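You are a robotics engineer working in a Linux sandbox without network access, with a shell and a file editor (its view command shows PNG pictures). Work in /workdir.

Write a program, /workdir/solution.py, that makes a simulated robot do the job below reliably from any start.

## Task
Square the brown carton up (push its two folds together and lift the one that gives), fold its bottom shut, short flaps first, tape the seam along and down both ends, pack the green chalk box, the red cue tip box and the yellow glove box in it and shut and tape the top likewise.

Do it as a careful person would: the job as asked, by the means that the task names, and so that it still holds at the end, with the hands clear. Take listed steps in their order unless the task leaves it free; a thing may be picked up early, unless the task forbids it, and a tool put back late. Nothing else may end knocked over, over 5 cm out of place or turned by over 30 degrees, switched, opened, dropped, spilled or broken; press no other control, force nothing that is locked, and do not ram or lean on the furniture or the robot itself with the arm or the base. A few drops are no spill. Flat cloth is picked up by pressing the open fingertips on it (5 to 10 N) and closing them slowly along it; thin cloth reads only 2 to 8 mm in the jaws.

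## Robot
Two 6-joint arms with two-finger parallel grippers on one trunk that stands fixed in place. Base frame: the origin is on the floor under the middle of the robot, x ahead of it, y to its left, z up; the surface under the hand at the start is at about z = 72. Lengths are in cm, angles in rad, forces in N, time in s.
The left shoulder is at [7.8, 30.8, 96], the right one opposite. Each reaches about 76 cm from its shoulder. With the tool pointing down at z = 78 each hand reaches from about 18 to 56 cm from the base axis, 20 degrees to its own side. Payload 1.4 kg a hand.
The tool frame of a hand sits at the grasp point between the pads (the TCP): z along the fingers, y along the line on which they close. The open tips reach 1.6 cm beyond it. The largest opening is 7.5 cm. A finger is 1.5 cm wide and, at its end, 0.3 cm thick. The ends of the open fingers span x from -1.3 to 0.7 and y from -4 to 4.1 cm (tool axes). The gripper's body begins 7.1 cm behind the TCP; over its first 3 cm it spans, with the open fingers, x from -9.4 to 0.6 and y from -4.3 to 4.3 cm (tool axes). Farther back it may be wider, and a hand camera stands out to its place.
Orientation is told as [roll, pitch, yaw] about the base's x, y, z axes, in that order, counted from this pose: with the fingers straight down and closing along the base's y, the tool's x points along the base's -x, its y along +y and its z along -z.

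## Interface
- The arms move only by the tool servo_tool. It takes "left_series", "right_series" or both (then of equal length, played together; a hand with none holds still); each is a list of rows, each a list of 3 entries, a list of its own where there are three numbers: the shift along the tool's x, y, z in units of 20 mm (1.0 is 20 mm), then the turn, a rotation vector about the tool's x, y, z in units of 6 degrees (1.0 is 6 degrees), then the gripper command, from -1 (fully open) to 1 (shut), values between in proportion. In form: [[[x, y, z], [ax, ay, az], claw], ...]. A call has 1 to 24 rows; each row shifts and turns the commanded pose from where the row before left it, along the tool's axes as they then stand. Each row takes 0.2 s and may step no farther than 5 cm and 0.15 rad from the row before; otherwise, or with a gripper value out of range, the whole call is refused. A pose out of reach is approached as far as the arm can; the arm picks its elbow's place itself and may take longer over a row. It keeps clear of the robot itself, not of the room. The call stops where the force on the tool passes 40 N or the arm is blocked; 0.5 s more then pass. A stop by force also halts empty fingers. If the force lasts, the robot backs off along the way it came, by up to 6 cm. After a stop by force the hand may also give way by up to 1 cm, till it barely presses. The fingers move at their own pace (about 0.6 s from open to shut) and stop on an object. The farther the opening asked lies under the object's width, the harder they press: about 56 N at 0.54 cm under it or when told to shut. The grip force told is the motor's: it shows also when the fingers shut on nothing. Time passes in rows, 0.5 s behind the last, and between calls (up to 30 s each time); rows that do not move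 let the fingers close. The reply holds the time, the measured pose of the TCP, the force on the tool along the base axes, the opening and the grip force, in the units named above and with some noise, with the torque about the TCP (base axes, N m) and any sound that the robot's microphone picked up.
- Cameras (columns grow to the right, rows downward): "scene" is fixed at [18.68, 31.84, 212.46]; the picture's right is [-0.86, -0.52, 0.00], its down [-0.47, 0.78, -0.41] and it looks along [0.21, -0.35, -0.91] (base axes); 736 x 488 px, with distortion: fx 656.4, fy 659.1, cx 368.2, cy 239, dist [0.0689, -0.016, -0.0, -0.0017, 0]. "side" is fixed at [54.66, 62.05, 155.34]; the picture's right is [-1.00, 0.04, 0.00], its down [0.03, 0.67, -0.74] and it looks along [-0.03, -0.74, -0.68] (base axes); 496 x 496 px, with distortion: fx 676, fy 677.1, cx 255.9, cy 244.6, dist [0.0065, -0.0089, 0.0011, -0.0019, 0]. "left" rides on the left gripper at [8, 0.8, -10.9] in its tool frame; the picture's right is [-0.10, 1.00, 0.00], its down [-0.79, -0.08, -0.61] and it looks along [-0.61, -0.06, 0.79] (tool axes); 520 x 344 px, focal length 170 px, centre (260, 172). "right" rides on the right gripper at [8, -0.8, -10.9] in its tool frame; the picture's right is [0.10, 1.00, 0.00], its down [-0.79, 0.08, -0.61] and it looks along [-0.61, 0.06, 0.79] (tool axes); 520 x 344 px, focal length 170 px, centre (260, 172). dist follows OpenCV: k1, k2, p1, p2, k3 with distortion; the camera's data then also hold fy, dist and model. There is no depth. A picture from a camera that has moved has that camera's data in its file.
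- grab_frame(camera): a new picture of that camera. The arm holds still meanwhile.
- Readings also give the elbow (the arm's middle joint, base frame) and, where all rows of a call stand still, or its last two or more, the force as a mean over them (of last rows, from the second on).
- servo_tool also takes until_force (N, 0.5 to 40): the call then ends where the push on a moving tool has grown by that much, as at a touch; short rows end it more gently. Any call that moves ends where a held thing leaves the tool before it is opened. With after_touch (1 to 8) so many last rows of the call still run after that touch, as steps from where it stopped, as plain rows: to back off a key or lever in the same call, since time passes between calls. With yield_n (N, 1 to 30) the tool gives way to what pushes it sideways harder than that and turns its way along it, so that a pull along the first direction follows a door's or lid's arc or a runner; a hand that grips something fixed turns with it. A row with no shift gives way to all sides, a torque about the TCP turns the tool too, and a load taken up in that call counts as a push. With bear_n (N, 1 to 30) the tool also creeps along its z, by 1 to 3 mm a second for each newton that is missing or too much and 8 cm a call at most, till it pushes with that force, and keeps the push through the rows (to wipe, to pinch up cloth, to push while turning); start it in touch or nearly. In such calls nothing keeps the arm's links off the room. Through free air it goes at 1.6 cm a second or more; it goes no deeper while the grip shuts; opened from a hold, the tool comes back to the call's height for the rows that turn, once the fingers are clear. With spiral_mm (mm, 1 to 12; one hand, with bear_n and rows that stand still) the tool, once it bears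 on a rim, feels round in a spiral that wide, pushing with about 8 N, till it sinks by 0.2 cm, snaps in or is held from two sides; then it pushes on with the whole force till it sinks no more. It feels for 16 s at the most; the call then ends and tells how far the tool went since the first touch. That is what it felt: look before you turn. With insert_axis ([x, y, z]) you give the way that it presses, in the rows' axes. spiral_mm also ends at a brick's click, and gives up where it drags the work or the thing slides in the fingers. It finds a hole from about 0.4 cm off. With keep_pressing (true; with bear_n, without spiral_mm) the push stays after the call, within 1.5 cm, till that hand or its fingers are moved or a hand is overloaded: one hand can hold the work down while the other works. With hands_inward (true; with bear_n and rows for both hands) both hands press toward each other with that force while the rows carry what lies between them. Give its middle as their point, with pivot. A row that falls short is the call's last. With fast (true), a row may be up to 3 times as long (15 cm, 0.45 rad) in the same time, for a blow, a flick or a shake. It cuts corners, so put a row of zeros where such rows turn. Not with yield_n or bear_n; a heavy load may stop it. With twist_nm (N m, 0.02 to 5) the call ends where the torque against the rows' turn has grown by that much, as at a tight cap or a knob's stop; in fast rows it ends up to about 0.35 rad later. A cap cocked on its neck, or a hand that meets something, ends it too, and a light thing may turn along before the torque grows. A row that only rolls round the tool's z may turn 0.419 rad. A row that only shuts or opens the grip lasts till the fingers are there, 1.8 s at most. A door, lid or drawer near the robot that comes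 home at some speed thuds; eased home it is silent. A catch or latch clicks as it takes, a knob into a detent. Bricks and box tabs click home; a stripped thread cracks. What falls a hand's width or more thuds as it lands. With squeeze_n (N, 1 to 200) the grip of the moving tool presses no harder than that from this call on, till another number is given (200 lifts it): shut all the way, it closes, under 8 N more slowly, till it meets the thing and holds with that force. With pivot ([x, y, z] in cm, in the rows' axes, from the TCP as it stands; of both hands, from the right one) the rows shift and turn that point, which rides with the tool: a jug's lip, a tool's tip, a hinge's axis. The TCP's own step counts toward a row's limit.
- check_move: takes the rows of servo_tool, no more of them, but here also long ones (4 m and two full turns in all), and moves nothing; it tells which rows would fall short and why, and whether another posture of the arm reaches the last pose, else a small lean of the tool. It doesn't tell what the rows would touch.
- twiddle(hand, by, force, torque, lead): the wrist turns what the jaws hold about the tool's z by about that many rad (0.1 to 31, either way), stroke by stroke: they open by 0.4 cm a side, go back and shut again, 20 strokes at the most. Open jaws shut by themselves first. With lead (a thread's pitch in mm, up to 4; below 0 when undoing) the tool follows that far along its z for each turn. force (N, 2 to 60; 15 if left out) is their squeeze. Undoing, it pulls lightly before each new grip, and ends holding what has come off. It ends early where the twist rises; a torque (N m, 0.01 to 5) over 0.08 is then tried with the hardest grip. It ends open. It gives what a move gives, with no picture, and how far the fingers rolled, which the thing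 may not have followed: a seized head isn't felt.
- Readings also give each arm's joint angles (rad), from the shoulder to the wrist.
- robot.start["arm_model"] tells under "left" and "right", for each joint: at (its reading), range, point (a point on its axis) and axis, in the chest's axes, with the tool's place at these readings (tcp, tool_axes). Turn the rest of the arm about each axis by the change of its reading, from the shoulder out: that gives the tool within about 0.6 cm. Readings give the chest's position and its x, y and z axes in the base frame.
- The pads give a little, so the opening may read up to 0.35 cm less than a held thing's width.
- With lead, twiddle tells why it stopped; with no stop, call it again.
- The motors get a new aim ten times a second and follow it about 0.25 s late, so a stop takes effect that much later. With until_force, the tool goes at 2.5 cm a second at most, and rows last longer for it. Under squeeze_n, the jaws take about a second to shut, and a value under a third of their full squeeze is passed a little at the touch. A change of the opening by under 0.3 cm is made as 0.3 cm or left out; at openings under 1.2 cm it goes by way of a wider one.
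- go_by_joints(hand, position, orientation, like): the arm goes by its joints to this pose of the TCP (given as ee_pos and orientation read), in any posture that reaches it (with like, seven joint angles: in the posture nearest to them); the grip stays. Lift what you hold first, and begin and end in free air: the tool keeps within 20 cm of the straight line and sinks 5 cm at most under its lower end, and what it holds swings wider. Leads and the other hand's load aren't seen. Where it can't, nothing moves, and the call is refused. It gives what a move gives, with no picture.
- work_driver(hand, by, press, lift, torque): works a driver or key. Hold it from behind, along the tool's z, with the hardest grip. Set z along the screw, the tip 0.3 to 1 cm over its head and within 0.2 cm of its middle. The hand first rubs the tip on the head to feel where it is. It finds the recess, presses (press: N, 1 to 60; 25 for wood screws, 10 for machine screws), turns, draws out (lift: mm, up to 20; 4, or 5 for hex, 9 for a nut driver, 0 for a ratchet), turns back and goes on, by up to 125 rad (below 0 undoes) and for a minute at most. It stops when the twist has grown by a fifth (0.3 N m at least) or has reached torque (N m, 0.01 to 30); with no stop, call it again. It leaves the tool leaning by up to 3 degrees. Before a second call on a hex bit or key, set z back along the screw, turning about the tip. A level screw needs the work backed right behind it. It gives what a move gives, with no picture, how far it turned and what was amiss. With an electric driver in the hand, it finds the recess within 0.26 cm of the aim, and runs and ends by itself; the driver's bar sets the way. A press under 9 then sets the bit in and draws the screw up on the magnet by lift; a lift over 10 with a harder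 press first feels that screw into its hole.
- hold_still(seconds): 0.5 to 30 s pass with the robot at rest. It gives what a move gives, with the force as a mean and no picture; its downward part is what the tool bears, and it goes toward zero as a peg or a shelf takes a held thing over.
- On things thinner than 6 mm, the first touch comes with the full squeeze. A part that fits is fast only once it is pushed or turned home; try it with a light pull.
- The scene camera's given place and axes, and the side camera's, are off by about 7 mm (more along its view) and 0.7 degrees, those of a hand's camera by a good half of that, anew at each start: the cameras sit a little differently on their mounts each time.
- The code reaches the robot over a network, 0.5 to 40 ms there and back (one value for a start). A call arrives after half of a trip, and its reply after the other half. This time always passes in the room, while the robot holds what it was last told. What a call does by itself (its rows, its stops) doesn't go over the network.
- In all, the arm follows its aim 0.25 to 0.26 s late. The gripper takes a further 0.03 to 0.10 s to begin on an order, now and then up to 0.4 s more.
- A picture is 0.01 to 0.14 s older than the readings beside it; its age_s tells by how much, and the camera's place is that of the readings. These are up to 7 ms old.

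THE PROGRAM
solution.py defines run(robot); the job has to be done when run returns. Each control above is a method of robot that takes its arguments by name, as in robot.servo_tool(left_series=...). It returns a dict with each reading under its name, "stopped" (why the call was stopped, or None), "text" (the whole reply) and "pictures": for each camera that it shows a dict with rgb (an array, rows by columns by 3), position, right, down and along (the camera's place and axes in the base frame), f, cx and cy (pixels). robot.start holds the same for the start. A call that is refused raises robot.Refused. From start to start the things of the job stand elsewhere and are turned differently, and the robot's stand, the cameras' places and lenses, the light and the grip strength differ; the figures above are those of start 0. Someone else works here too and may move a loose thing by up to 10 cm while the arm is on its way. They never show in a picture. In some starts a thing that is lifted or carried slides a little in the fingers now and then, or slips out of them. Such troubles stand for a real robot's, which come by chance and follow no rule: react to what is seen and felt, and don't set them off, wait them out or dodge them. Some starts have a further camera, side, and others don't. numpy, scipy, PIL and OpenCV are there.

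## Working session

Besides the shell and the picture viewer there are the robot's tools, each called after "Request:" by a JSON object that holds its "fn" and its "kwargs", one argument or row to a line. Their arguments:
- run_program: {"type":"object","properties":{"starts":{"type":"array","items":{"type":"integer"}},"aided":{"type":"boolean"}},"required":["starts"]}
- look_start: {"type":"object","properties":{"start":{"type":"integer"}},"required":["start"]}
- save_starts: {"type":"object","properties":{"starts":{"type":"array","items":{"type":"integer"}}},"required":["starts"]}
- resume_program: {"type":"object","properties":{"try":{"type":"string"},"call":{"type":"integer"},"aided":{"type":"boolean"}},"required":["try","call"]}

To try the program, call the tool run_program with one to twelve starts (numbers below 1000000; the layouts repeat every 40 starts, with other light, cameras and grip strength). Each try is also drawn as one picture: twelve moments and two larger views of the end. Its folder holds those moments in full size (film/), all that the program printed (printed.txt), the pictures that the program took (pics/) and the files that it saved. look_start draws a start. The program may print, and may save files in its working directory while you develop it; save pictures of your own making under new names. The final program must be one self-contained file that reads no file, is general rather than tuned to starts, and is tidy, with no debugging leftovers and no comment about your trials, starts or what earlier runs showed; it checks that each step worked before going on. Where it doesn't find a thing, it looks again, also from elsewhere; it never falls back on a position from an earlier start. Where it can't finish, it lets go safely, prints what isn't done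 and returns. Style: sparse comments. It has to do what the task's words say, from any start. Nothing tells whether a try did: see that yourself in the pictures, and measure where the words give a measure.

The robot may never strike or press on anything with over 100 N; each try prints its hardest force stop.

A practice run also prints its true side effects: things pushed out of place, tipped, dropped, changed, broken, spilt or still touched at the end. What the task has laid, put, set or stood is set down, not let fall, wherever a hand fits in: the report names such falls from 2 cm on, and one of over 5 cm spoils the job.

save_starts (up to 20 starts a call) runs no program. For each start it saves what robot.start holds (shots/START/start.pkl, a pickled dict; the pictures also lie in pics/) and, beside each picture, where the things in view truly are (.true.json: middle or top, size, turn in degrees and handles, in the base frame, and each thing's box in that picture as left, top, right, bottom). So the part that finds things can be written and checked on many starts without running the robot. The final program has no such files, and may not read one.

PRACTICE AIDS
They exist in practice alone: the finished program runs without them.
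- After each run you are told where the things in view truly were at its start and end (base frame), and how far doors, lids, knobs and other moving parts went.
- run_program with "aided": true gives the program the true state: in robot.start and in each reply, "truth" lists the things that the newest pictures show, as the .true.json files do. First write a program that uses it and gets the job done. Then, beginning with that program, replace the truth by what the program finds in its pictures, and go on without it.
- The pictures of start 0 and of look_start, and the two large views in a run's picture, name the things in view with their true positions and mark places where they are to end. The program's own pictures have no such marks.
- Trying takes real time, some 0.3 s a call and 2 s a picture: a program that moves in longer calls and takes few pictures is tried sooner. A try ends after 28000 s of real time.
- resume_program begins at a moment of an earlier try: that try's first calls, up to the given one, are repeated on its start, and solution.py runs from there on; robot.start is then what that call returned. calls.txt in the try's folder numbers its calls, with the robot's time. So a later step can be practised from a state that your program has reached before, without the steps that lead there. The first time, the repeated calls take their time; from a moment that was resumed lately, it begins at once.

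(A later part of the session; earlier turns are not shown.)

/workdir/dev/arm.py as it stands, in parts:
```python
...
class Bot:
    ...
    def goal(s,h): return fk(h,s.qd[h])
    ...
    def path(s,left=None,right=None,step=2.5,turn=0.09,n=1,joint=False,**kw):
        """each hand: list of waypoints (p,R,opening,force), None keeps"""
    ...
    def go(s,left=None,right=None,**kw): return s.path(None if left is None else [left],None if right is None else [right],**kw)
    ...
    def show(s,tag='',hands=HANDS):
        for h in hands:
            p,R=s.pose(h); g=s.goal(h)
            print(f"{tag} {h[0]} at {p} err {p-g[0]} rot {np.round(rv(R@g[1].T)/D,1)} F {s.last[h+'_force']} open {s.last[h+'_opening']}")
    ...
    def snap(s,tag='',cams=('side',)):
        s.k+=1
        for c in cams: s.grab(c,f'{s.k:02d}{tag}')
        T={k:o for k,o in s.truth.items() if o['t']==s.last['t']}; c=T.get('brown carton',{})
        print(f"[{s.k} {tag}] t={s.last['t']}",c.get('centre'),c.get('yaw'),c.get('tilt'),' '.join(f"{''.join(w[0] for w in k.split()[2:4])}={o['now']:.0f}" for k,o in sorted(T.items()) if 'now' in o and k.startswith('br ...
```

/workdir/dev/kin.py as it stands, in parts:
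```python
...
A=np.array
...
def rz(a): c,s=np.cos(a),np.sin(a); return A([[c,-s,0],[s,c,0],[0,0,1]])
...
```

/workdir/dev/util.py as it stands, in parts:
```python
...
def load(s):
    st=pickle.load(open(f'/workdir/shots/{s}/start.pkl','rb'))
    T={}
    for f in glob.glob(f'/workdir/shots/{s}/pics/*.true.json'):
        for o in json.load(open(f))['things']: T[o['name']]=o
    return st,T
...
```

Request:
{"fn": "run_program", "kwargs": {
  "starts": [2],
  "aided": true
}}

```text
start 2: the program ran to its end; ended at 17 s after 15 calls; force stops 0; side effects: none; picture: runs/011_start2/film.png
truly, at the start (base frame, cm): brown carton middle [49.1, -1.1, 72.2], turned -135.0 degrees; green chalk box middle [50.1, 25.5, 73.4], turned 30.0 degrees; brown carton inside top [46.0, 2.1, 79.8], turned -135.0 degrees; red cue tip box middle [65.9, 17.1, 73.5], turned -142.0 degrees; yellow glove box middle [70.9, 5.9, 73.7], turned -83.0 degrees; brown carton back bottom flap middle [32.3, -5.4, 73.1], turned to 0.0 degrees (shut 90.0, open 0.0); brown carton left bottom flap middle [45.6, 7.4, 72.8], turned to 0.0 degrees (shut 90.0, open 0.0); brown carton right bottom flap middle [30.1, -8.1, 72.4], turned to -0.0 degrees (shut 90.0, open 0.0); brown carton front bottom flap middle [42.9, 5.2, 72.2], turned to 0.0 degrees (shut 90.0, open 0.0); brown carton back wall middle [38.5, -11.7, 73.1], turned to 178.0 degrees (shut 90.0, open 0.0); red tape gun middle [19.7, -24.6, 74.9], turned -45.0 degrees; brown carton left wall middle [51.6, 1.4, 72.8], turned to 2.0 degrees (shut 90.0, open 0.0); brown carton back top flap middle [44.8, -17.9, 73.1], turned to 0.0 degrees (shut 90.0, open 0.0); brown carton front top flap middle [55.4, -7.3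, 72.2], turned to 0.0 degrees (shut 90.0, open 0.0); brown carton left top flap middle [57.6, -4.6, 72.8], turned to 0.0 degrees (shut 90.0, open 0.0)
truly, at the end (base frame, cm): brown carton middle [48.7, -1.8, 72.2], turned -134.0 degrees; green chalk box middle [50.1, 25.5, 73.4], turned 30.0 degrees; brown carton inside top [45.5, 1.4, 79.8], turned -134.0 degrees; red cue tip box middle [65.9, 17.1, 73.5], turned -142.0 degrees; yellow glove box middle [70.9, 5.9, 73.7], turned -83.0 degrees; brown carton left wall middle [51.2, 0.7, 72.8], turned to 2.0 degrees (shut 90.0, open 0.0); red tape gun middle [19.7, -24.6, 74.9], turned -45.0 degrees; brown carton right wall middle [35.8, -15.0, 72.4], turned to 2.0 degrees (shut 90.0, open 0.0); brown carton left bottom flap middle [45.1, 6.7, 72.8], turned to 0.0 degrees (shut 90.0, open 0.0); brown carton left top flap middle [57.2, -5.2, 72.8], turned to 0.0 degrees (shut 90.0, open 0.0); brown carton right bottom flap middle [29.7, -9.1, 72.4], turned to -0.0 degrees (shut 90.0, open 0.0); brown carton back wall middle [38.2, -12.5, 73.1], turned to 178.0 degrees (shut 90.0, open 0.0); brown carton front bottom flap middle [42.4, 4.4, 72.2], turned to 0.0 degrees (shut 90.0, open 0.0); brown carton front top flap middle [55.1, -8.0, 72.2], turned to 0.0 degrees (shut 90.0, open 0.0); brown carton back bottom flap middle [31.9, -6.3, 73.1], turned to 0.1 degrees (shut 90.0, open 0.0); brown carton back top flap middle [44.6, -18.7, 73.1], turned to 0.1 degrees (shut 90.0, open 0.0)
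truly, parts that move: brown carton back bottom flap turns from 90 (shut) to 0 (open) degrees: 0 at the start, 0 to 0.1 on the way, 0.1 at the end; brown carton left bottom flap turns from 90 (shut) to 0 (open) degrees: 0 at the start, 0 to 0 on the way, 0 at the end; brown carton right bottom flap turns from 90 (shut) to 0 (open) degrees: -0 at the start, -0 to -0 on the way, -0 at the end; brown carton front bottom flap turns from 90 (shut) to 0 (open) degrees: 0 at the start, 0 to 0 on the way, 0 at the end; brown carton back wall turns from 90 (shut) to 0 (open) degrees: 178 at the start, 178 to 178 on the way, 178 at the end; brown carton left wall turns from 90 (shut) to 0 (open) degrees: 2 at the start, 2 to 2 on the way, 2 at the end; brown carton back top flap turns from 90 (shut) to 0 (open) degrees: 0 at the start, 0 to 0.1 on the way, 0.1 at the end; brown carton front top flap turns from 90 (shut) to 0 (open) degrees: 0 at the start, 0 to 0 on the way, 0 at the end
down l at [58.03  8.97 74.07] err [ 0.01 -0.05  0.63] rot [ 0.3 -0.3 -0. ] F [0.4, 0.0, 2.5] open 0.0
down r at [ 29.21 -20.82  73.76] err [-0.23 -0.2   0.06] rot [-0.4  0.3 -0.1] F [0.2, 2.0, 2.4] open 0.0
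at l at [57.44  8.44 73.58] err [1.04 1.04 0.15] rot [ 0.9 -1.6  0.9] F [11.7, -0.7, 0.0] open 0.0
at r at [ 30.44 -19.74  73.84] err [-0.06 -0.19  0.14] rot [-0.4  0.1  0.2] F [-3.7, -1.6, 2.9] open 0.0
MARK  6.5
6 l at [56.83  7.54 73.57] err [0.43 0.15 0.14] rot [ 0.4 -1.   0.5] F [12.7, 2.7, -0.2] open 0.0
6 r at [ 31.33 -19.29  73.89] err [0.83 0.27 0.19] rot [ 0.4 -1.6 -0.4] F [-5.9, -5.8, 3.9] open 0.0
37.01
9 l at [56.66  7.44 73.55] err [0.26 0.04 0.12] rot [ 0.4 -0.8  0.5] F [14.7, 4.9, 0.4] open 0.0
9 r at [ 31.38 -19.23  73.88] err [0.88 0.33 0.18] rot [ 0.5 -1.8 -0.4] F [-8.3, -7.1, 2.3] open 0.0
36.74
[1 ] t=9.0 [49.7, -0.5, 72.2] -134.0 0 bb=0 bt=0 bw=178 fb=0 ft=0 lb=0 lt=0 lw=2 rb=-0
12 l at [56.52  7.34 73.5 ] err [ 0.12 -0.06  0.07] rot [ 0.4 -0.5  0.2] F [11.6, 8.1, -0.7] open 0.0
12 r at [ 31.46 -19.2   73.93] err [0.96 0.36 0.23] rot [ 0.6 -1.8 -0.4] F [-9.2, -9.3, 3.7] open 0.0
36.5
15 l at [56.46  7.16 73.53] err [ 0.06 -0.24  0.1 ] rot [ 0.2 -0.4  0.1] F [16.5, 8.3, -0.2] open 0.0
15 r at [ 31.51 -19.14  73.91] err [1.01 0.42 0.21] rot [ 0.6 -2.1 -0.4] F [-11.5, -11.1, 4.3] open 0.0
36.25
18 l at [56.36  7.04 73.52] err [-0.03 -0.36  0.09] rot [ 0.  -0.3 -0. ] F [14.1, 12.9, 0.2] open 0.0
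18 r at [ 31.58 -19.08  73.93] err [1.08 0.48 0.23] rot [ 0.8 -2.2 -0.5] F [-16.2, -13.8, 3.8] open 0.0
36.0
[2 ] t=11.8 [49.7, -0.5, 72.2] -134.0 0 bb=0 bt=0 bw=178 fb=0 ft=0 lb=0 lt=0 lw=2 rb=-0
21 l at [56.31  6.9  73.53] err [-0.09 -0.5   0.09] rot [-0.1 -0.3 -0.1] F [22.1, 10.7, 0.1] open 0.0
21 r at [ 31.65 -19.04  73.94] err [1.15 0.52 0.24] rot [ 0.8 -2.3 -0.5] F [-15.2, -15.3, 4.9] open 0.0
35.78
[3 ] t=12.8 [49.7, -0.5, 72.2] -134.0 0 bb=0 bt=0 bw=178 fb=0 ft=0 lb=0 lt=0 lw=2 rb=-0
[4 ] t=16.5 [48.7, -1.8, 72.2] -134.0 0 bb=0 bt=0 bw=178 fb=0 ft=0 lb=0 lt=0 lw=2 rb=-0
```

```bash
cd /workdir; ls; cat dev/arm.py; cat dev/kin.py; cat solution.py
```

```text
dev
pics
runs
shots
solution.py
start0
state
tab.py
v
import numpy as np, cv2, pickle
from kin import *
np.set_printoptions(precision=2,suppress=True,linewidth=170)
D=np.pi/180; Z=A([0,0,1.]); HANDS=('left','right')
FRIC=A([.42,.9,.65,.7,.6,.6])*D
KP=A([80,80,80,10,10,10.])
OFF2={'right':A([-0.28,-1.03,0.96,-0.92,-0.35,-1.29])*D,'left':A([0.1,0.65,-0.47,1.88,1.28,-4.3])*D}
def slerp(R0,R1,u): return R0@rm(rv(R0.T@R1)*u)
class Bot:
    def __init__(s,robot,off=OFF2):
        s.r=robot; s.last=dict(robot.start); s.off=off; s.truth={}; s.note(s.last); s.k=0
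        s.qc={};s.qd={};s.lean={};s.F={};s.claw={}
        for h in HANDS:
            s.sync(h); s.claw[h]=s.last[h+'_opening'] if s.last[h+'_grip_force']<3 else 0
        try:
            s.__dict__.update(pickle.load(open(f"/workdir/state/{s.key()}.pkl",'rb'))); print('state restored')
        except FileNotFoundError: pass
    def key(s): return f"{s.last['t']}_{s.last['left_ee_pos'][0]}_{s.last['right_ee_pos'][0]}_{s.last['right_ee_pos'][1]}"
    def mark(s,name=''):
        s.go(right=[]); pickle.dump({k:v for k,v in s.__dict__.items() if k not in('r','last')},open(f"/workdir/state/{s.key()}.pkl",'wb')); print('MARK',name,s.last['t'])
    def sync(s,h):
        s.qc[h]=s.qread(h); s.qd[h]=s.qc[h]+s.off[h]; s.lean[h]=np.zeros(6); s.F[h]=np.zeros(6)
    def note(s,r):
        t=r.get('truth')
        if t:
            for o in (t['things'] if isinstance(t,dict) else t): s.truth[o['name']]=dict(o,t=s.last['t'])
    def qread(s,h): return ik(h,A(s.last[h+'_ee_pos'],float),ori(s.last[h+'_orientation']))[0]
    def pose(s,h): return fk(h,s.qread(h)+s.off[h])
    def goal(s,h): return fk(h,s.qd[h])
    def play(s,paths,**kw):
        """paths: hand -> list of (q true, opening, wrench)"""
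        n=len(next(iter(paths.values())))
        for i in range(0,n,24):
            rows={}
            for h,P in paths.items():
                rows[h]=[]; p,R=fk(h,s.qc[h])
                for q,c,F in P[i:i+24]:
                    s.lean[h]=np.clip(s.lean[h]+(q-s.qd[h])/(0.3*D),-1,1); s.qd[h]=q; s.claw[h]=c; s.F[h]=F
                    s.qc[h]=np.clip(q-s.off[h]+FRIC*s.lean[h]+(jac(h,q).T@F/KP if F.any() else 0),LO+.01,HI-.01)
                    p1,R1=fk(h,s.qc[h]); rows[h].append([(R.T@(p1-p)/2).tolist(),(rv(R.T@R1)/(6*D)).tolist(),float(np.clip(1-2*c/7.5,-1,1))]); p,R=p1,R1
            r=s.r.servo_tool(**{h+'_series':v for h,v in rows.items()},**kw); s.last.update(r); s.note(r)
            for k in r:
                if 'sound' in k or 'heard' in k: print('SOUND',r[k])
            if r['stopped']:
                print('STOP',r['stopped'])
                for h in paths: s.sync(h)
                break
        return r
    def path(s,left=None,right=None,step=2.5,turn=0.09,n=1,joint=False,**kw):
        """each hand: list of waypoints (p,R,opening,force), None keeps"""
        G={h:g for h,g in (('left',left),('right',right)) if g is not None}; out={h:[] for h in G}
        cur={h:(*s.goal(h),s.claw[h],s.F[h]) for h in G}
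        for i in range(max(map(len,G.values()))):
            nxt={}; m=n
            for h,g in G.items():
                w=list(g[i]) if i<len(g) else []; w+=[None]*(4-len(w))
                if w[3] is not None: w[3]=np.r_[w[3],0,0,0][:6]
                w=nxt[h]=[c if x is None else A(x,float) for x,c in zip(w,cur[h])]
                q,mg=ik(h,w[0],w[1])
                if mg<0: print('UNREACHABLE',h,w[0],q,mg)
                if joint:
                    q0=ik(h,*cur[h][:2])[0]; P=[fk(h,q0+(q-q0)*k/20) for k in range(21)]
                    m=max(m,20*max(max(np.linalg.norm(a[0]-b[0])/step,np.linalg.norm(rv(a[1].T@b[1]))/turn) for a,b in zip(P,P[1:])))
                else: m=max(m,np.linalg.norm(w[0]-cur[h][0])/step,np.linalg.norm(rv(cur[h][1].T@w[1]))/turn)
                m=max(m,np.linalg.norm(w[3][:3]-cur[h][3][:3])/1.5,np.linalg.norm(w[3][3:]-cur[h][3][3:])/0.3)
            m=int(np.ceil(m-1e-6))
            for h in G:
                a,b=cur[h],nxt[h]; q0,q1=ik(h,*a[:2])[0],ik(h,*b[:2])[0]
                for u in np.arange(1,m+1)/m:
                    out[h].append((q0+(q1-q0)*u if joint else ik(h,a[0]+(b[0]-a[0])*u,slerp(a[1],b[1],u))[0],float(b[2]),a[3]+(b[3]-a[3])*u))
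            cur=nxt
        return s.play(out,**kw)
    def go(s,left=None,right=None,**kw): return s.path(None if left is None else [left],None if right is None else [right],**kw)
    def goq(s,left=None,right=None,**kw): return s.go(left,right,joint=True,step=3.2,**kw)
    def show(s,tag='',hands=HANDS):
        for h in hands:
            p,R=s.pose(h); g=s.goal(h)
            print(f"{tag} {h[0]} at {p} err {p-g[0]} rot {np.round(rv(R@g[1].T)/D,1)} F {s.last[h+'_force']} open {s.last[h+'_opening']}")
    def grab(s,cam,name=None):
        r=s.r.grab_frame(camera=cam); s.note(r); pic=r['pictures'][cam]
        if name is not None: pickle.dump({'pic':dict(pic),'read':{k:v for k,v in s.last.items() if k!='pictures'},'truth':dict(s.truth),'off':s.off},open(f'{name}_{cam}.pkl','wb'))
        return pic
    def snap(s,tag='',cams=('side',)):
        s.k+=1
        for c in cams: s.grab(c,f'{s.k:02d}{tag}')
        T={k:o for k,o in s.truth.items() if o['t']==s.last['t']}; c=T.get('brown carton',{})
        print(f"[{s.k} {tag}] t={s.last['t']}",c.get('centre'),c.get('yaw'),c.get('tilt'),' '.join(f"{''.join(w[0] for w in k.split()[2:4])}={o['now']:.0f}" for k,o in sorted(T.items()) if 'now' in o and k.startswith('brown')))
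import numpy as np
from scipy.spatial.transform import Rotation as Rot
A=np.array
def rx(a): c,s=np.cos(a),np.sin(a); return A([[1,0,0],[0,c,-s],[0,s,c]])
def ry(a): c,s=np.cos(a),np.sin(a); return A([[c,0,s],[0,1,0],[-s,0,c]])
def rz(a): c,s=np.cos(a),np.sin(a); return A([[c,-s,0],[s,c,0],[0,0,1]])
DOWN=np.diag([-1.,1,-1]); AHEAD=A([[0,0,1.],[0,1,0],[-1,0,0]])
LO=A([-2.583,-1.536,0.035,-1.536,0.035,-2.059]); HI=A([3.019,2.059,3.054,1.536,3.107,2.059])
SG={'left':-1,'right':1}
FORE=np.hypot(24.5,6); BEND=np.arctan2(6,24.5)
def fk(side,q,links=False):
    g=SG[side]; B=rz(g*q[0]); sh=A([6,-30*g,96.])+B@[2,0,0]
    el=sh+B@ry(q[1])@[0,0,26.4]
    wr=el+B@ry(q[1]+q[2]-np.pi/2)@[24.5,0,6]
    M=B@ry(q[1]+q[2]-np.pi/2+q[3]); W=wr+M@[7.4,0,0]
    R=M@rz(-g*(q[4]-np.pi/2))@rx(g*q[5])@AHEAD
    p=W+R@[4.4,0,16.63]
    return (p,R,sh,el,wr,W) if links else (p,R)
def ik(side,p,R):
    g=SG[side]; W=p-R@[4.4,0,16.63]-[6,-30*g,96]
    a=np.arctan2(W[1],W[0]); N=rz(-a)@R@AHEAD.T
    yaw=np.arcsin(np.clip(N[1,0],-1,1)); phi=np.arctan2(-N[2,0],N[0,0]); roll=np.arctan2(-N[1,2],N[1,1])
    if phi<-2: phi+=2*np.pi
    r=np.hypot(W[0],W[1])-2-7.4*np.cos(phi); h=W[2]+7.4*np.sin(phi)
    d=np.hypot(r,h); over=d-(26.4+FORE)
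    c=np.clip((d*d-26.4**2-FORE**2)/(2*26.4*FORE),-1,1); e=np.arccos(c)
    q2=np.arctan2(r,h)-np.arctan2(FORE*np.sin(e),26.4+FORE*np.cos(e)); q4=e+BEND
    q=A([g*a,q2,q4,phi-q2-q4+np.pi/2,np.pi/2-g*yaw,g*roll])
    return q,min(np.min(q-LO),np.min(HI-q),-over/5)
def ori(o): return rz(o[2])@ry(o[1])@rx(o[0])@DOWN
def rpy(R): return Rot.from_matrix(R@DOWN).as_euler('xyz')
def rv(R): return Rot.from_matrix(R).as_rotvec()
def rm(v): return Rot.from_rotvec(v).as_matrix()
def unit(v): v=np.asarray(v,float); return v/np.linalg.norm(v)
def frame(z,x=None,y=None):
    z=unit(z)
    if x is not None:
        y=unit(np.cross(z,x)); return np.column_stack([np.cross(y,z),y,z])
    x=unit(np.cross(y,z)); return np.column_stack([x,np.cross(z,x),z])
def jac(side,q):
    p,R=fk(side,q); J=np.zeros((6,6))
    for j in range(6):
        p1,R1=fk(side,q+1e-5*np.eye(6)[j]); J[:,j]=np.r_[(p1-p)/100,rv(R1@R.T)]/1e-5
    return J
import sys,os,time
sys.path.insert(0,'/workdir/dev')
from arm import *
def run(robot):
    b=Bot(robot)
    c=A([49.1,-1.1,72.]); e=rz(-135*D)@[1,0,0]; t=np.cross(Z,e)
    far=c-11.2*e; mid=c+11*e; near=c+26.2*e
    RL=frame(-Z+0.2*e+0.55*t,x=-t); RR=frame(-Z-0.0*e,x=-t)
    def tip(p,R): return p-R@[-0.1,0,1.6]
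    b.goq(left=(tip(far-2*e+8*Z,RL),RL,0),right=(tip(near+1.5*e+8*Z,RR),RR,0))
    b.go(left=[tip(far-2*e+.1*Z,RL)],right=[tip(near+1.5*e+.1*Z,RR)],step=1.5); b.show('down')
    b.go(left=[tip(far+.3*e+.1*Z,RL)],right=[tip(near+.0*e+.1*Z,RR)],step=1); b.show('at')
    b.mark()
    for F in range(6,37,3):
        b.go(left=[None,None,None,F*e-1*Z],right=[None,None,None,-F*e-1*Z]); b.show(F)
        d=np.linalg.norm(b.pose('left')[0]-b.pose('right')[0]); print(round(d,2))
        if F%9==0 or d<36 or b.last['stopped']: b.snap()
        if d<36 or b.last['stopped']: break
    b.go(right=[b.goal('right')[0]+2*e+4*Z,None,None,0*Z],left=[None,None,None,0*Z]); b.snap()
```

View /workdir/start0/pics/000_side.png

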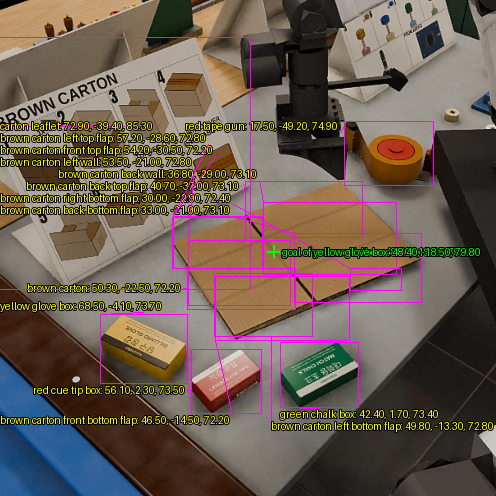

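View /workdir/start0/pics/000_scene.png

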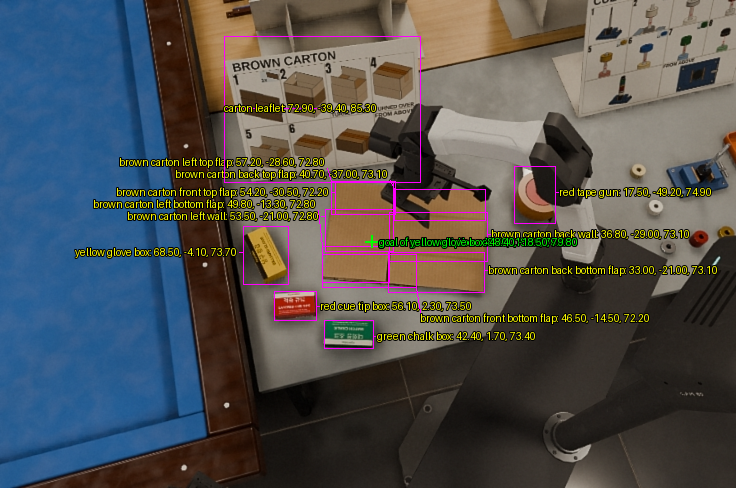

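```bash
cd /workdir; python3 -c "
import json
d=json.load(open('shots/2/pics/000_side.true.json'))
print(d.keys())
for o in d['things']:
    if any(k in o['name'] for k in ('carton','box','tape')): print({k:v for k,v in o.items() if k not in('box',)})
for k in d:
    if k!='things': print(k,d[k])
"; cat runs/011_start2/printed.txt | tail -40; cat runs/011_start2/calls.txt | cut -c1-150
```

```text
dict_keys(['time_s', 'things'])
{'name': 'brown carton', 'centre': [49.1, -1.1, 72.2], 'size': [22.0, 10.1, 0.4], 'yaw': -135.0, 'tilt': 0, 'foot_top_z': [72.0, 72.3]}
{'name': 'green chalk box', 'centre': [50.1, 25.5, 73.4], 'size': [10.5, 5.4, 2.8], 'yaw': 30.0, 'tilt': 0, 'foot_top_z': [72.0, 74.8]}
{'name': 'brown carton inside', 'top': [46.0, 2.1, 79.8], 'size': [20.8, 13.8], 'yaw': -135.0}
{'name': 'red cue tip box', 'centre': [65.9, 17.1, 73.5], 'size': [9.0, 5.0, 3.0], 'yaw': -142.0, 'tilt': 0, 'foot_top_z': [72.0, 75.0]}
{'name': 'yellow glove box', 'centre': [70.9, 5.9, 73.7], 'size': [12.0, 5.6, 3.4], 'yaw': -83.0, 'tilt': 0, 'foot_top_z': [72.0, 75.4]}
{'name': 'brown carton back bottom flap', 'centre': [32.3, -5.4, 73.1], 'handles': [[27.6, -5.8, 73.1]], 'moves': 'turns', 'axis': [-0.71, -0.71, 0.0], 'pivot': [35.0, -8.1, 73.1], 'now': 0.0, 'shut_open': [90.0, 0.0]}
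{'name': 'brown carton left bottom flap', 'centre': [45.6, 7.4, 72.8], 'handles': [[41.8, 7.8, 72.9]], 'moves': 'turns', 'axis': [-0.71, -0.71, 0.03], 'pivot': [48.3, 4.7, 72.8], 'now': 0.0, 'shut_open': [90.0, 0.0]}
{'name': 'brown carton right bottom flap', 'centre': [30.1, -8.1, 72.4], 'handles': [[29.6, -4.3, 72.4]], 'moves': 'turns', 'axis': [0.71, 0.71, -0.03], 'pivot': [32.8, -10.8, 72.4], 'now': -0.0, 'shut_open': [90.0, 0.0]}
{'name': 'brown carton front bottom flap', 'centre': [42.9, 5.2, 72.2], 'handles': [[43.3, 9.8, 72.2]], 'moves': 'turns', 'axis': [0.71, 0.71, 0.0], 'pivot': [45.6, 2.5, 72.2], 'now': 0.0, 'shut_open': [90.0, 0.0]}
{'name': 'brown carton back wall', 'centre': [38.5, -11.7, 73.1], 'moves': 'turns', 'axis': [-0.71, 0.71, 0.0], 'pivot': [30.8, -19.4, 72.9], 'now': 178.0, 'shut_open': [90.0, 0.0]}
{'name': 'red tape gun', 'centre': [19.7, -24.6, 74.9], 'size': [30.7, 12.5, 5.8], 'yaw': -45.0, 'tilt': 0, 'foot_top_z': [72.0, 77.8], 'handles': [[11.9, -19.2, 74.9]]}
{'name': 'brown carton left wall', 'centre': [51.6, 1.4, 72.8], 'moves': 'turns', 'axis': [-0.71, 0.71, 0.0], 'pivot': [46.3, -3.9, 72.9], 'now': 2.0, 'shut_open': [90.0, 0.0]}
{'name': 'brown carton back top flap', 'centre': [44.8, -17.9, 73.1], 'handles': [[46.9, -20.0, 73.1]], 'moves': 'turns', 'axis': [0.71, 0.71, 0.0], 'pivot': [42.1, -15.2, 73.1], 'now': 0.0, 'shut_open': [90.0, 0.0]}
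{'name': 'brown carton front top flap', 'centre': [55.4, -7.3, 72.2], 'handles': [[57.5, -9.4, 72.2]], 'moves': 'turns', 'axis': [-0.71, -0.71, 0.0], 'pivot': [52.7, -4.6, 72.2], 'now': 0.0, 'shut_open': [90.0, 0.0]}
{'name': 'brown carton left top flap', 'centre': [57.6, -4.6, 72.8], 'handles': [[59.7, -6.7, 72.8]], 'moves': 'turns', 'axis': [0.71, 0.71, -0.03], 'pivot': [54.9, -1.9, 72.8], 'now': 0.0, 'shut_open': [90.0, 0.0]}
time_s 0.0
down l at [58.03  8.97 74.07] err [ 0.01 -0.05  0.63] rot [ 0.3 -0.3 -0. ] F [0.4, 0.0, 2.5] open 0.0
down r at [ 29.21 -20.82  73.76] err [-0.23 -0.2   0.06] rot [-0.4  0.3 -0.1] F [0.2, 2.0, 2.4] open 0.0
at l at [57.44  8.44 73.58] err [1.04 1.04 0.15] rot [ 0.9 -1.6  0.9] F [11.7, -0.7, 0.0] open 0.0
at r at [ 30.44 -19.74  73.84] err [-0.06 -0.19  0.14] rot [-0.4  0.1  0.2] F [-3.7, -1.6, 2.9] open 0.0
MARK  6.5
6 l at [56.83  7.54 73.57] err [0.43 0.15 0.14] rot [ 0.4 -1.   0.5] F [12.7, 2.7, -0.2] open 0.0
6 r at [ 31.33 -19.29  73.89] err [0.83 0.27 0.19] rot [ 0.4 -1.6 -0.4] F [-5.9, -5.8, 3.9] open 0.0
37.01
9 l at [56.66  7.44 73.55] err [0.26 0.04 0.12] rot [ 0.4 -0.8  0.5] F [14.7, 4.9, 0.4] open 0.0
9 r at [ 31.38 -19.23  73.88] err [0.88 0.33 0.18] rot [ 0.5 -1.8 -0.4] F [-8.3, -7.1, 2.3] open 0.0
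36.74
[1 ] t=9.0 [49.7, -0.5, 72.2] -134.0 0 bb=0 bt=0 bw=178 fb=0 ft=0 lb=0 lt=0 lw=2 rb=-0
12 l at [56.52  7.34 73.5 ] err [ 0.12 -0.06  0.07] rot [ 0.4 -0.5  0.2] F [11.6, 8.1, -0.7] open 0.0
12 r at [ 31.46 -19.2   73.93] err [0.96 0.36 0.23] rot [ 0.6 -1.8 -0.4] F [-9.2, -9.3, 3.7] open 0.0
36.5
15 l at [56.46  7.16 73.53] err [ 0.06 -0.24  0.1 ] rot [ 0.2 -0.4  0.1] F [16.5, 8.3, -0.2] open 0.0
15 r at [ 31.51 -19.14  73.91] err [1.01 0.42 0.21] rot [ 0.6 -2.1 -0.4] F [-11.5, -11.1, 4.3] open 0.0
36.25
18 l at [56.36  7.04 73.52] err [-0.03 -0.36  0.09] rot [ 0.  -0.3 -0. ] F [14.1, 12.9, 0.2] open 0.0
18 r at [ 31.58 -19.08  73.93] err [1.08 0.48 0.23] rot [ 0.8 -2.2 -0.5] F [-16.2, -13.8, 3.8] open 0.0
36.0
[2 ] t=11.8 [49.7, -0.5, 72.2] -134.0 0 bb=0 bt=0 bw=178 fb=0 ft=0 lb=0 lt=0 lw=2 rb=-0
21 l at [56.31  6.9  73.53] err [-0.09 -0.5   0.09] rot [-0.1 -0.3 -0.1] F [22.1, 10.7, 0.1] open 0.0
21 r at [ 31.65 -19.04  73.94] err [1.15 0.52 0.24] rot [ 0.8 -2.3 -0.5] F [-15.2, -15.3, 4.9] open 0.0
35.78
[3 ] t=12.8 [49.7, -0.5, 72.2] -134.0 0 bb=0 bt=0 bw=178 fb=0 ft=0 lb=0 lt=0 lw=2 rb=-0
[4 ] t=16.5 [48.7, -1.8, 72.2] -134.0 0 bb=0 bt=0 bw=178 fb=0 ft=0 lb=0 lt=0 lw=2 rb=-0
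1 2.8 s servo_tool
2 4.6 s servo_tool
3 5.7 s servo_tool
4 6.5 s servo_tool
5 8.0 s servo_tool
6 9.0 s servo_tool
7 9.0 s grab_frame
8 9.9 s servo_tool
9 10.9 s servo_tool
10 11.8 s servo_tool
11 11.8 s grab_frame
12 12.8 s servo_tool
13 12.8 s grab_frame
14 16.5 s servo_tool
15 16.5 s grab_frame
```

```bash
cd /workdir; ls runs/005_start2 runs/010_start2 runs/011_start2 runs/009_start2 | head -120; cat dev/mont.py; cat dev/util.py
```

```text
runs/005_start2:
c00_left.pkl
c00_right.pkl
c01_left.pkl
c01_right.pkl
c02_left.pkl
c02_right.pkl
c03_left.pkl
c03_right.pkl
c04_left.pkl
c04_right.pkl
c05_left.pkl
c05_right.pkl
c06_left.pkl
c06_right.pkl
c07_left.pkl
c07_right.pkl
c08_left.pkl
c08_right.pkl
c09_left.pkl
c09_right.pkl
c10_left.pkl
c10_right.pkl
c11_left.pkl
c11_right.pkl
c12_left.pkl
c12_right.pkl
c13_left.pkl
c13_right.pkl
c14_left.pkl
c14_right.pkl
c15_left.pkl
c15_right.pkl
c16_left.pkl
c16_right.pkl
c17_left.pkl
c17_right.pkl
c18_left.pkl
c18_right.pkl
c19_left.pkl
c19_right.pkl
c20_left.pkl
c20_right.pkl
c21_left.pkl
c21_right.pkl
calls.txt
film
film.png
pics
printed.txt
s_scene.pkl
s_side.pkl
sfm.pkl
solution.py

runs/009_start2:
calls.txt
chk.pkl
film
film.png
pics
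printed.txt
solution.py

runs/010_start2:
01_left.pkl
01_right.pkl
01_side.pkl
02_side.pkl
03_side.pkl
04_side.pkl
05_side.pkl
06_side.pkl
07_side.pkl
08_side.pkl
09_side.pkl
10_side.pkl
11_side.pkl
calls.txt
film
film.png
pics
printed.txt
solution.py

runs/011_start2:
01_side.pkl
02_side.pkl
03_side.pkl
04_side.pkl
calls.txt
film
film.png
pics
printed.txt
solution.py
#!/usr/bin/env python3
"""mont.py cols scale file[:x0,y0,x1,y1] ... -> v/a.jpg"""
import sys,pickle,os,numpy as np,cv2
cols=int(sys.argv[1]); wid=int(sys.argv[2]); ims=[]
for a in sys.argv[3:]:
    f,*c=a.split(':')
    im=pickle.load(open(f,'rb'))['pic']['rgb'][...,::-1] if f.endswith('pkl') else cv2.imread(f)
    if c: x0,y0,x1,y1=map(int,c[0].split(',')); im=im[y0:y1,x0:x1]
    k=wid/im.shape[1]; im=cv2.resize(np.ascontiguousarray(im),None,fx=k,fy=k,interpolation=cv2.INTER_CUBIC if k>1 else cv2.INTER_AREA)
    g=float(os.environ.get('G',1)); im=(255*(im/255.)**g).astype(np.uint8)
    cv2.putText(im,os.path.basename(f)[:-4],(3,14),0,0.5,(255,255,0),1); ims.append(im)
rows=[]
for i in range(0,len(ims),cols):
    r=ims[i:i+cols]; H=max(m.shape[0] for m in r); W=np.zeros((H,wid*cols,3),np.uint8)
    for j,m in enumerate(r): W[:m.shape[0],j*wid:j*wid+m.shape[1]]=m[:,:wid]
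    rows.append(W)
cv2.imwrite('/workdir/v/a.jpg',np.vstack(rows),[1,90])
import json,pickle,glob,numpy as np,cv2
def load(s):
    st=pickle.load(open(f'/workdir/shots/{s}/start.pkl','rb'))
    T={}
    for f in glob.glob(f'/workdir/shots/{s}/pics/*.true.json'):
        for o in json.load(open(f))['things']: T[o['name']]=o
    return st,T
def project(c,P):
    P=np.asarray(P,float)-np.asarray(c['position'])
    x,y,z=P@np.asarray(c['right']),P@np.asarray(c['down']),P@np.asarray(c['along'])
    z=np.where(z>0.1,z,np.nan)
    x=x/z;y=y/z
    if 'dist' in c:
        k1,k2,p1,p2,k3=c['dist'];r=x*x+y*y
        x,y=x*k+2*p1*x*y+p2*(r+2*x*x),y*k+p1*(r+2*y*y)+2*p2*x*y
    return np.stack([c['f']*x+c['cx'],c.get('fy',c['f'])*y+c['cy']],-1)
def topdown(c,z=72,x0=-10,x1=90,y0=-70,y1=45,s=4):
    X,Y=np.meshgrid(np.arange(x1,x0,-1/s),np.arange(y1,y0,-1/s),indexing='ij')
    uv=np.nan_to_num(project(c,np.stack([X,Y,X*0+z],-1)),nan=-9).astype(np.float32)
    return cv2.remap(c['rgb'],uv[...,0],uv[...,1],cv2.INTER_LINEAR)
```

```bash
cd /workdir; python3 dev/mont.py 2 700 runs/010_start2/01_left.pkl runs/010_start2/01_right.pkl runs/010_start2/01_side.pkl runs/011_start2/03_side.pkl
```

```text
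(no output)
```

View /workdir/v/a.jpg

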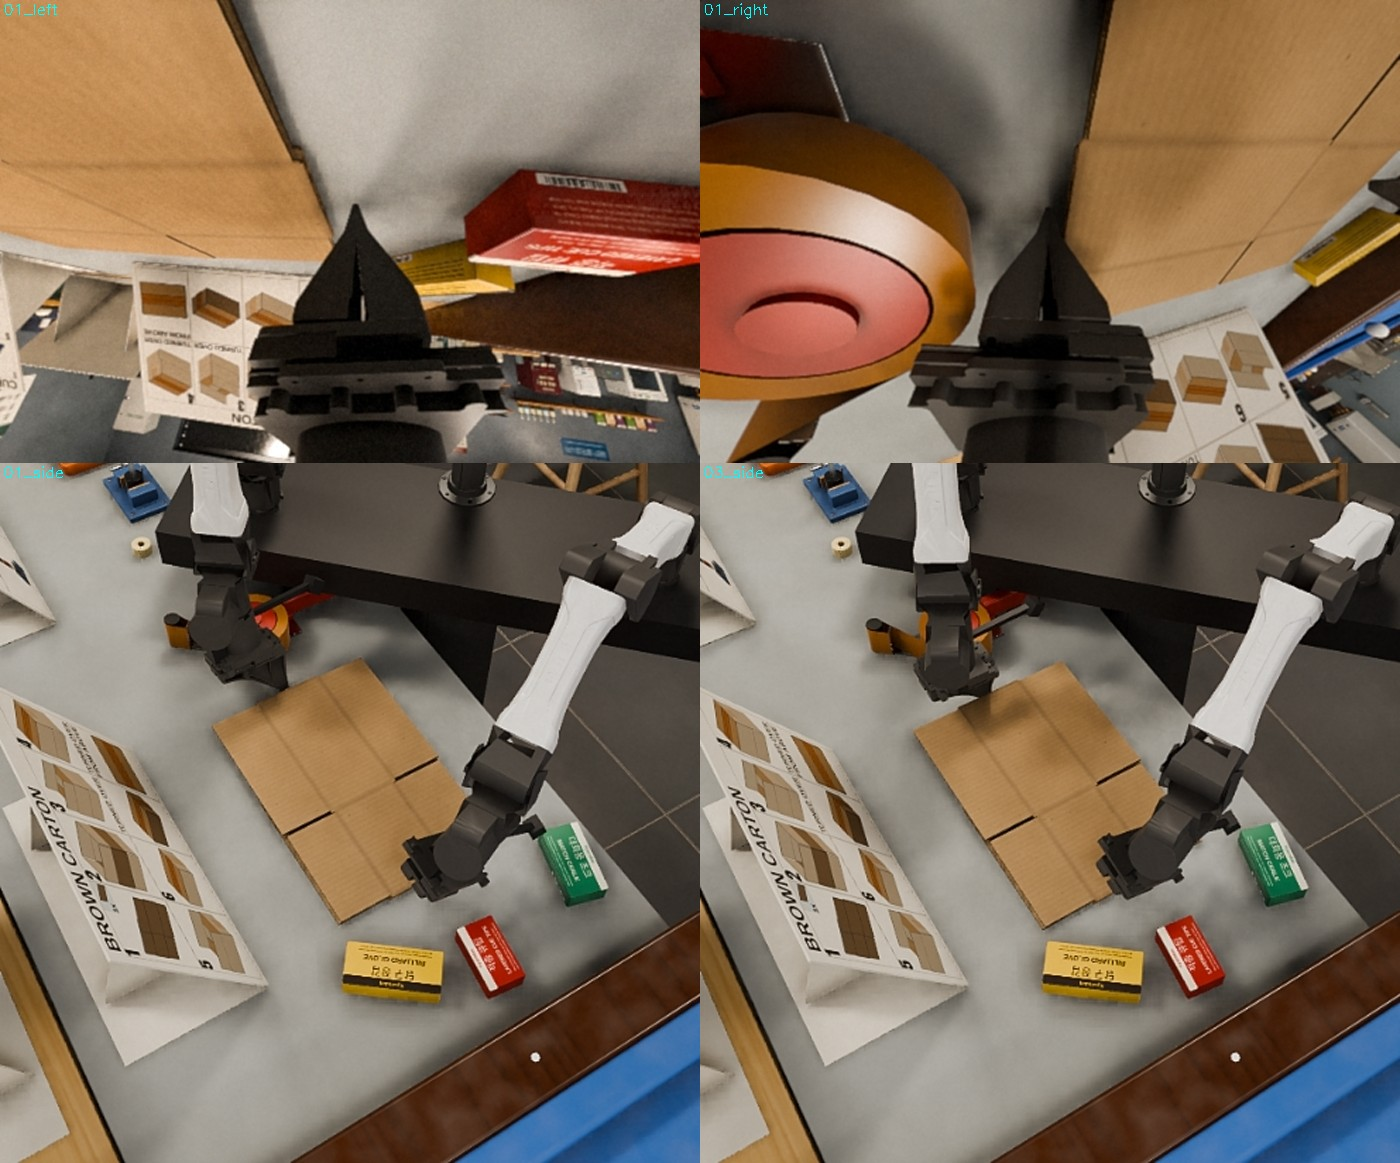

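```bash
cd /workdir; cat > solution.py <<'EOF'
import sys,os,time
sys.path.insert(0,'/workdir/dev')
from arm import *
def run(robot):
    b=Bot(robot)
    c=A([49.1,-1.1,72.]); e=rz(-135*D)@[1,0,0]; t=np.cross(Z,e)
    for F in (15,22,26,29,32,35):
        b.go(left=[None,None,None,F*e-1*Z],right=[None,None,None,-F*e-1*Z]); b.show(F)
        if F>25: b.snap()
        if b.last['stopped']: break
        if b.truth['brown carton left wall']['now']>6: break
    for up in (1,1,1,1):
        b.go(right=[b.goal('right')[0]+up*Z]); b.show('up'); b.snap()
        if b.last['stopped']: break
    print(b.truth['brown carton left wall'],b.truth['brown carton back wall'])
EOF
```

```text
(no output)
```

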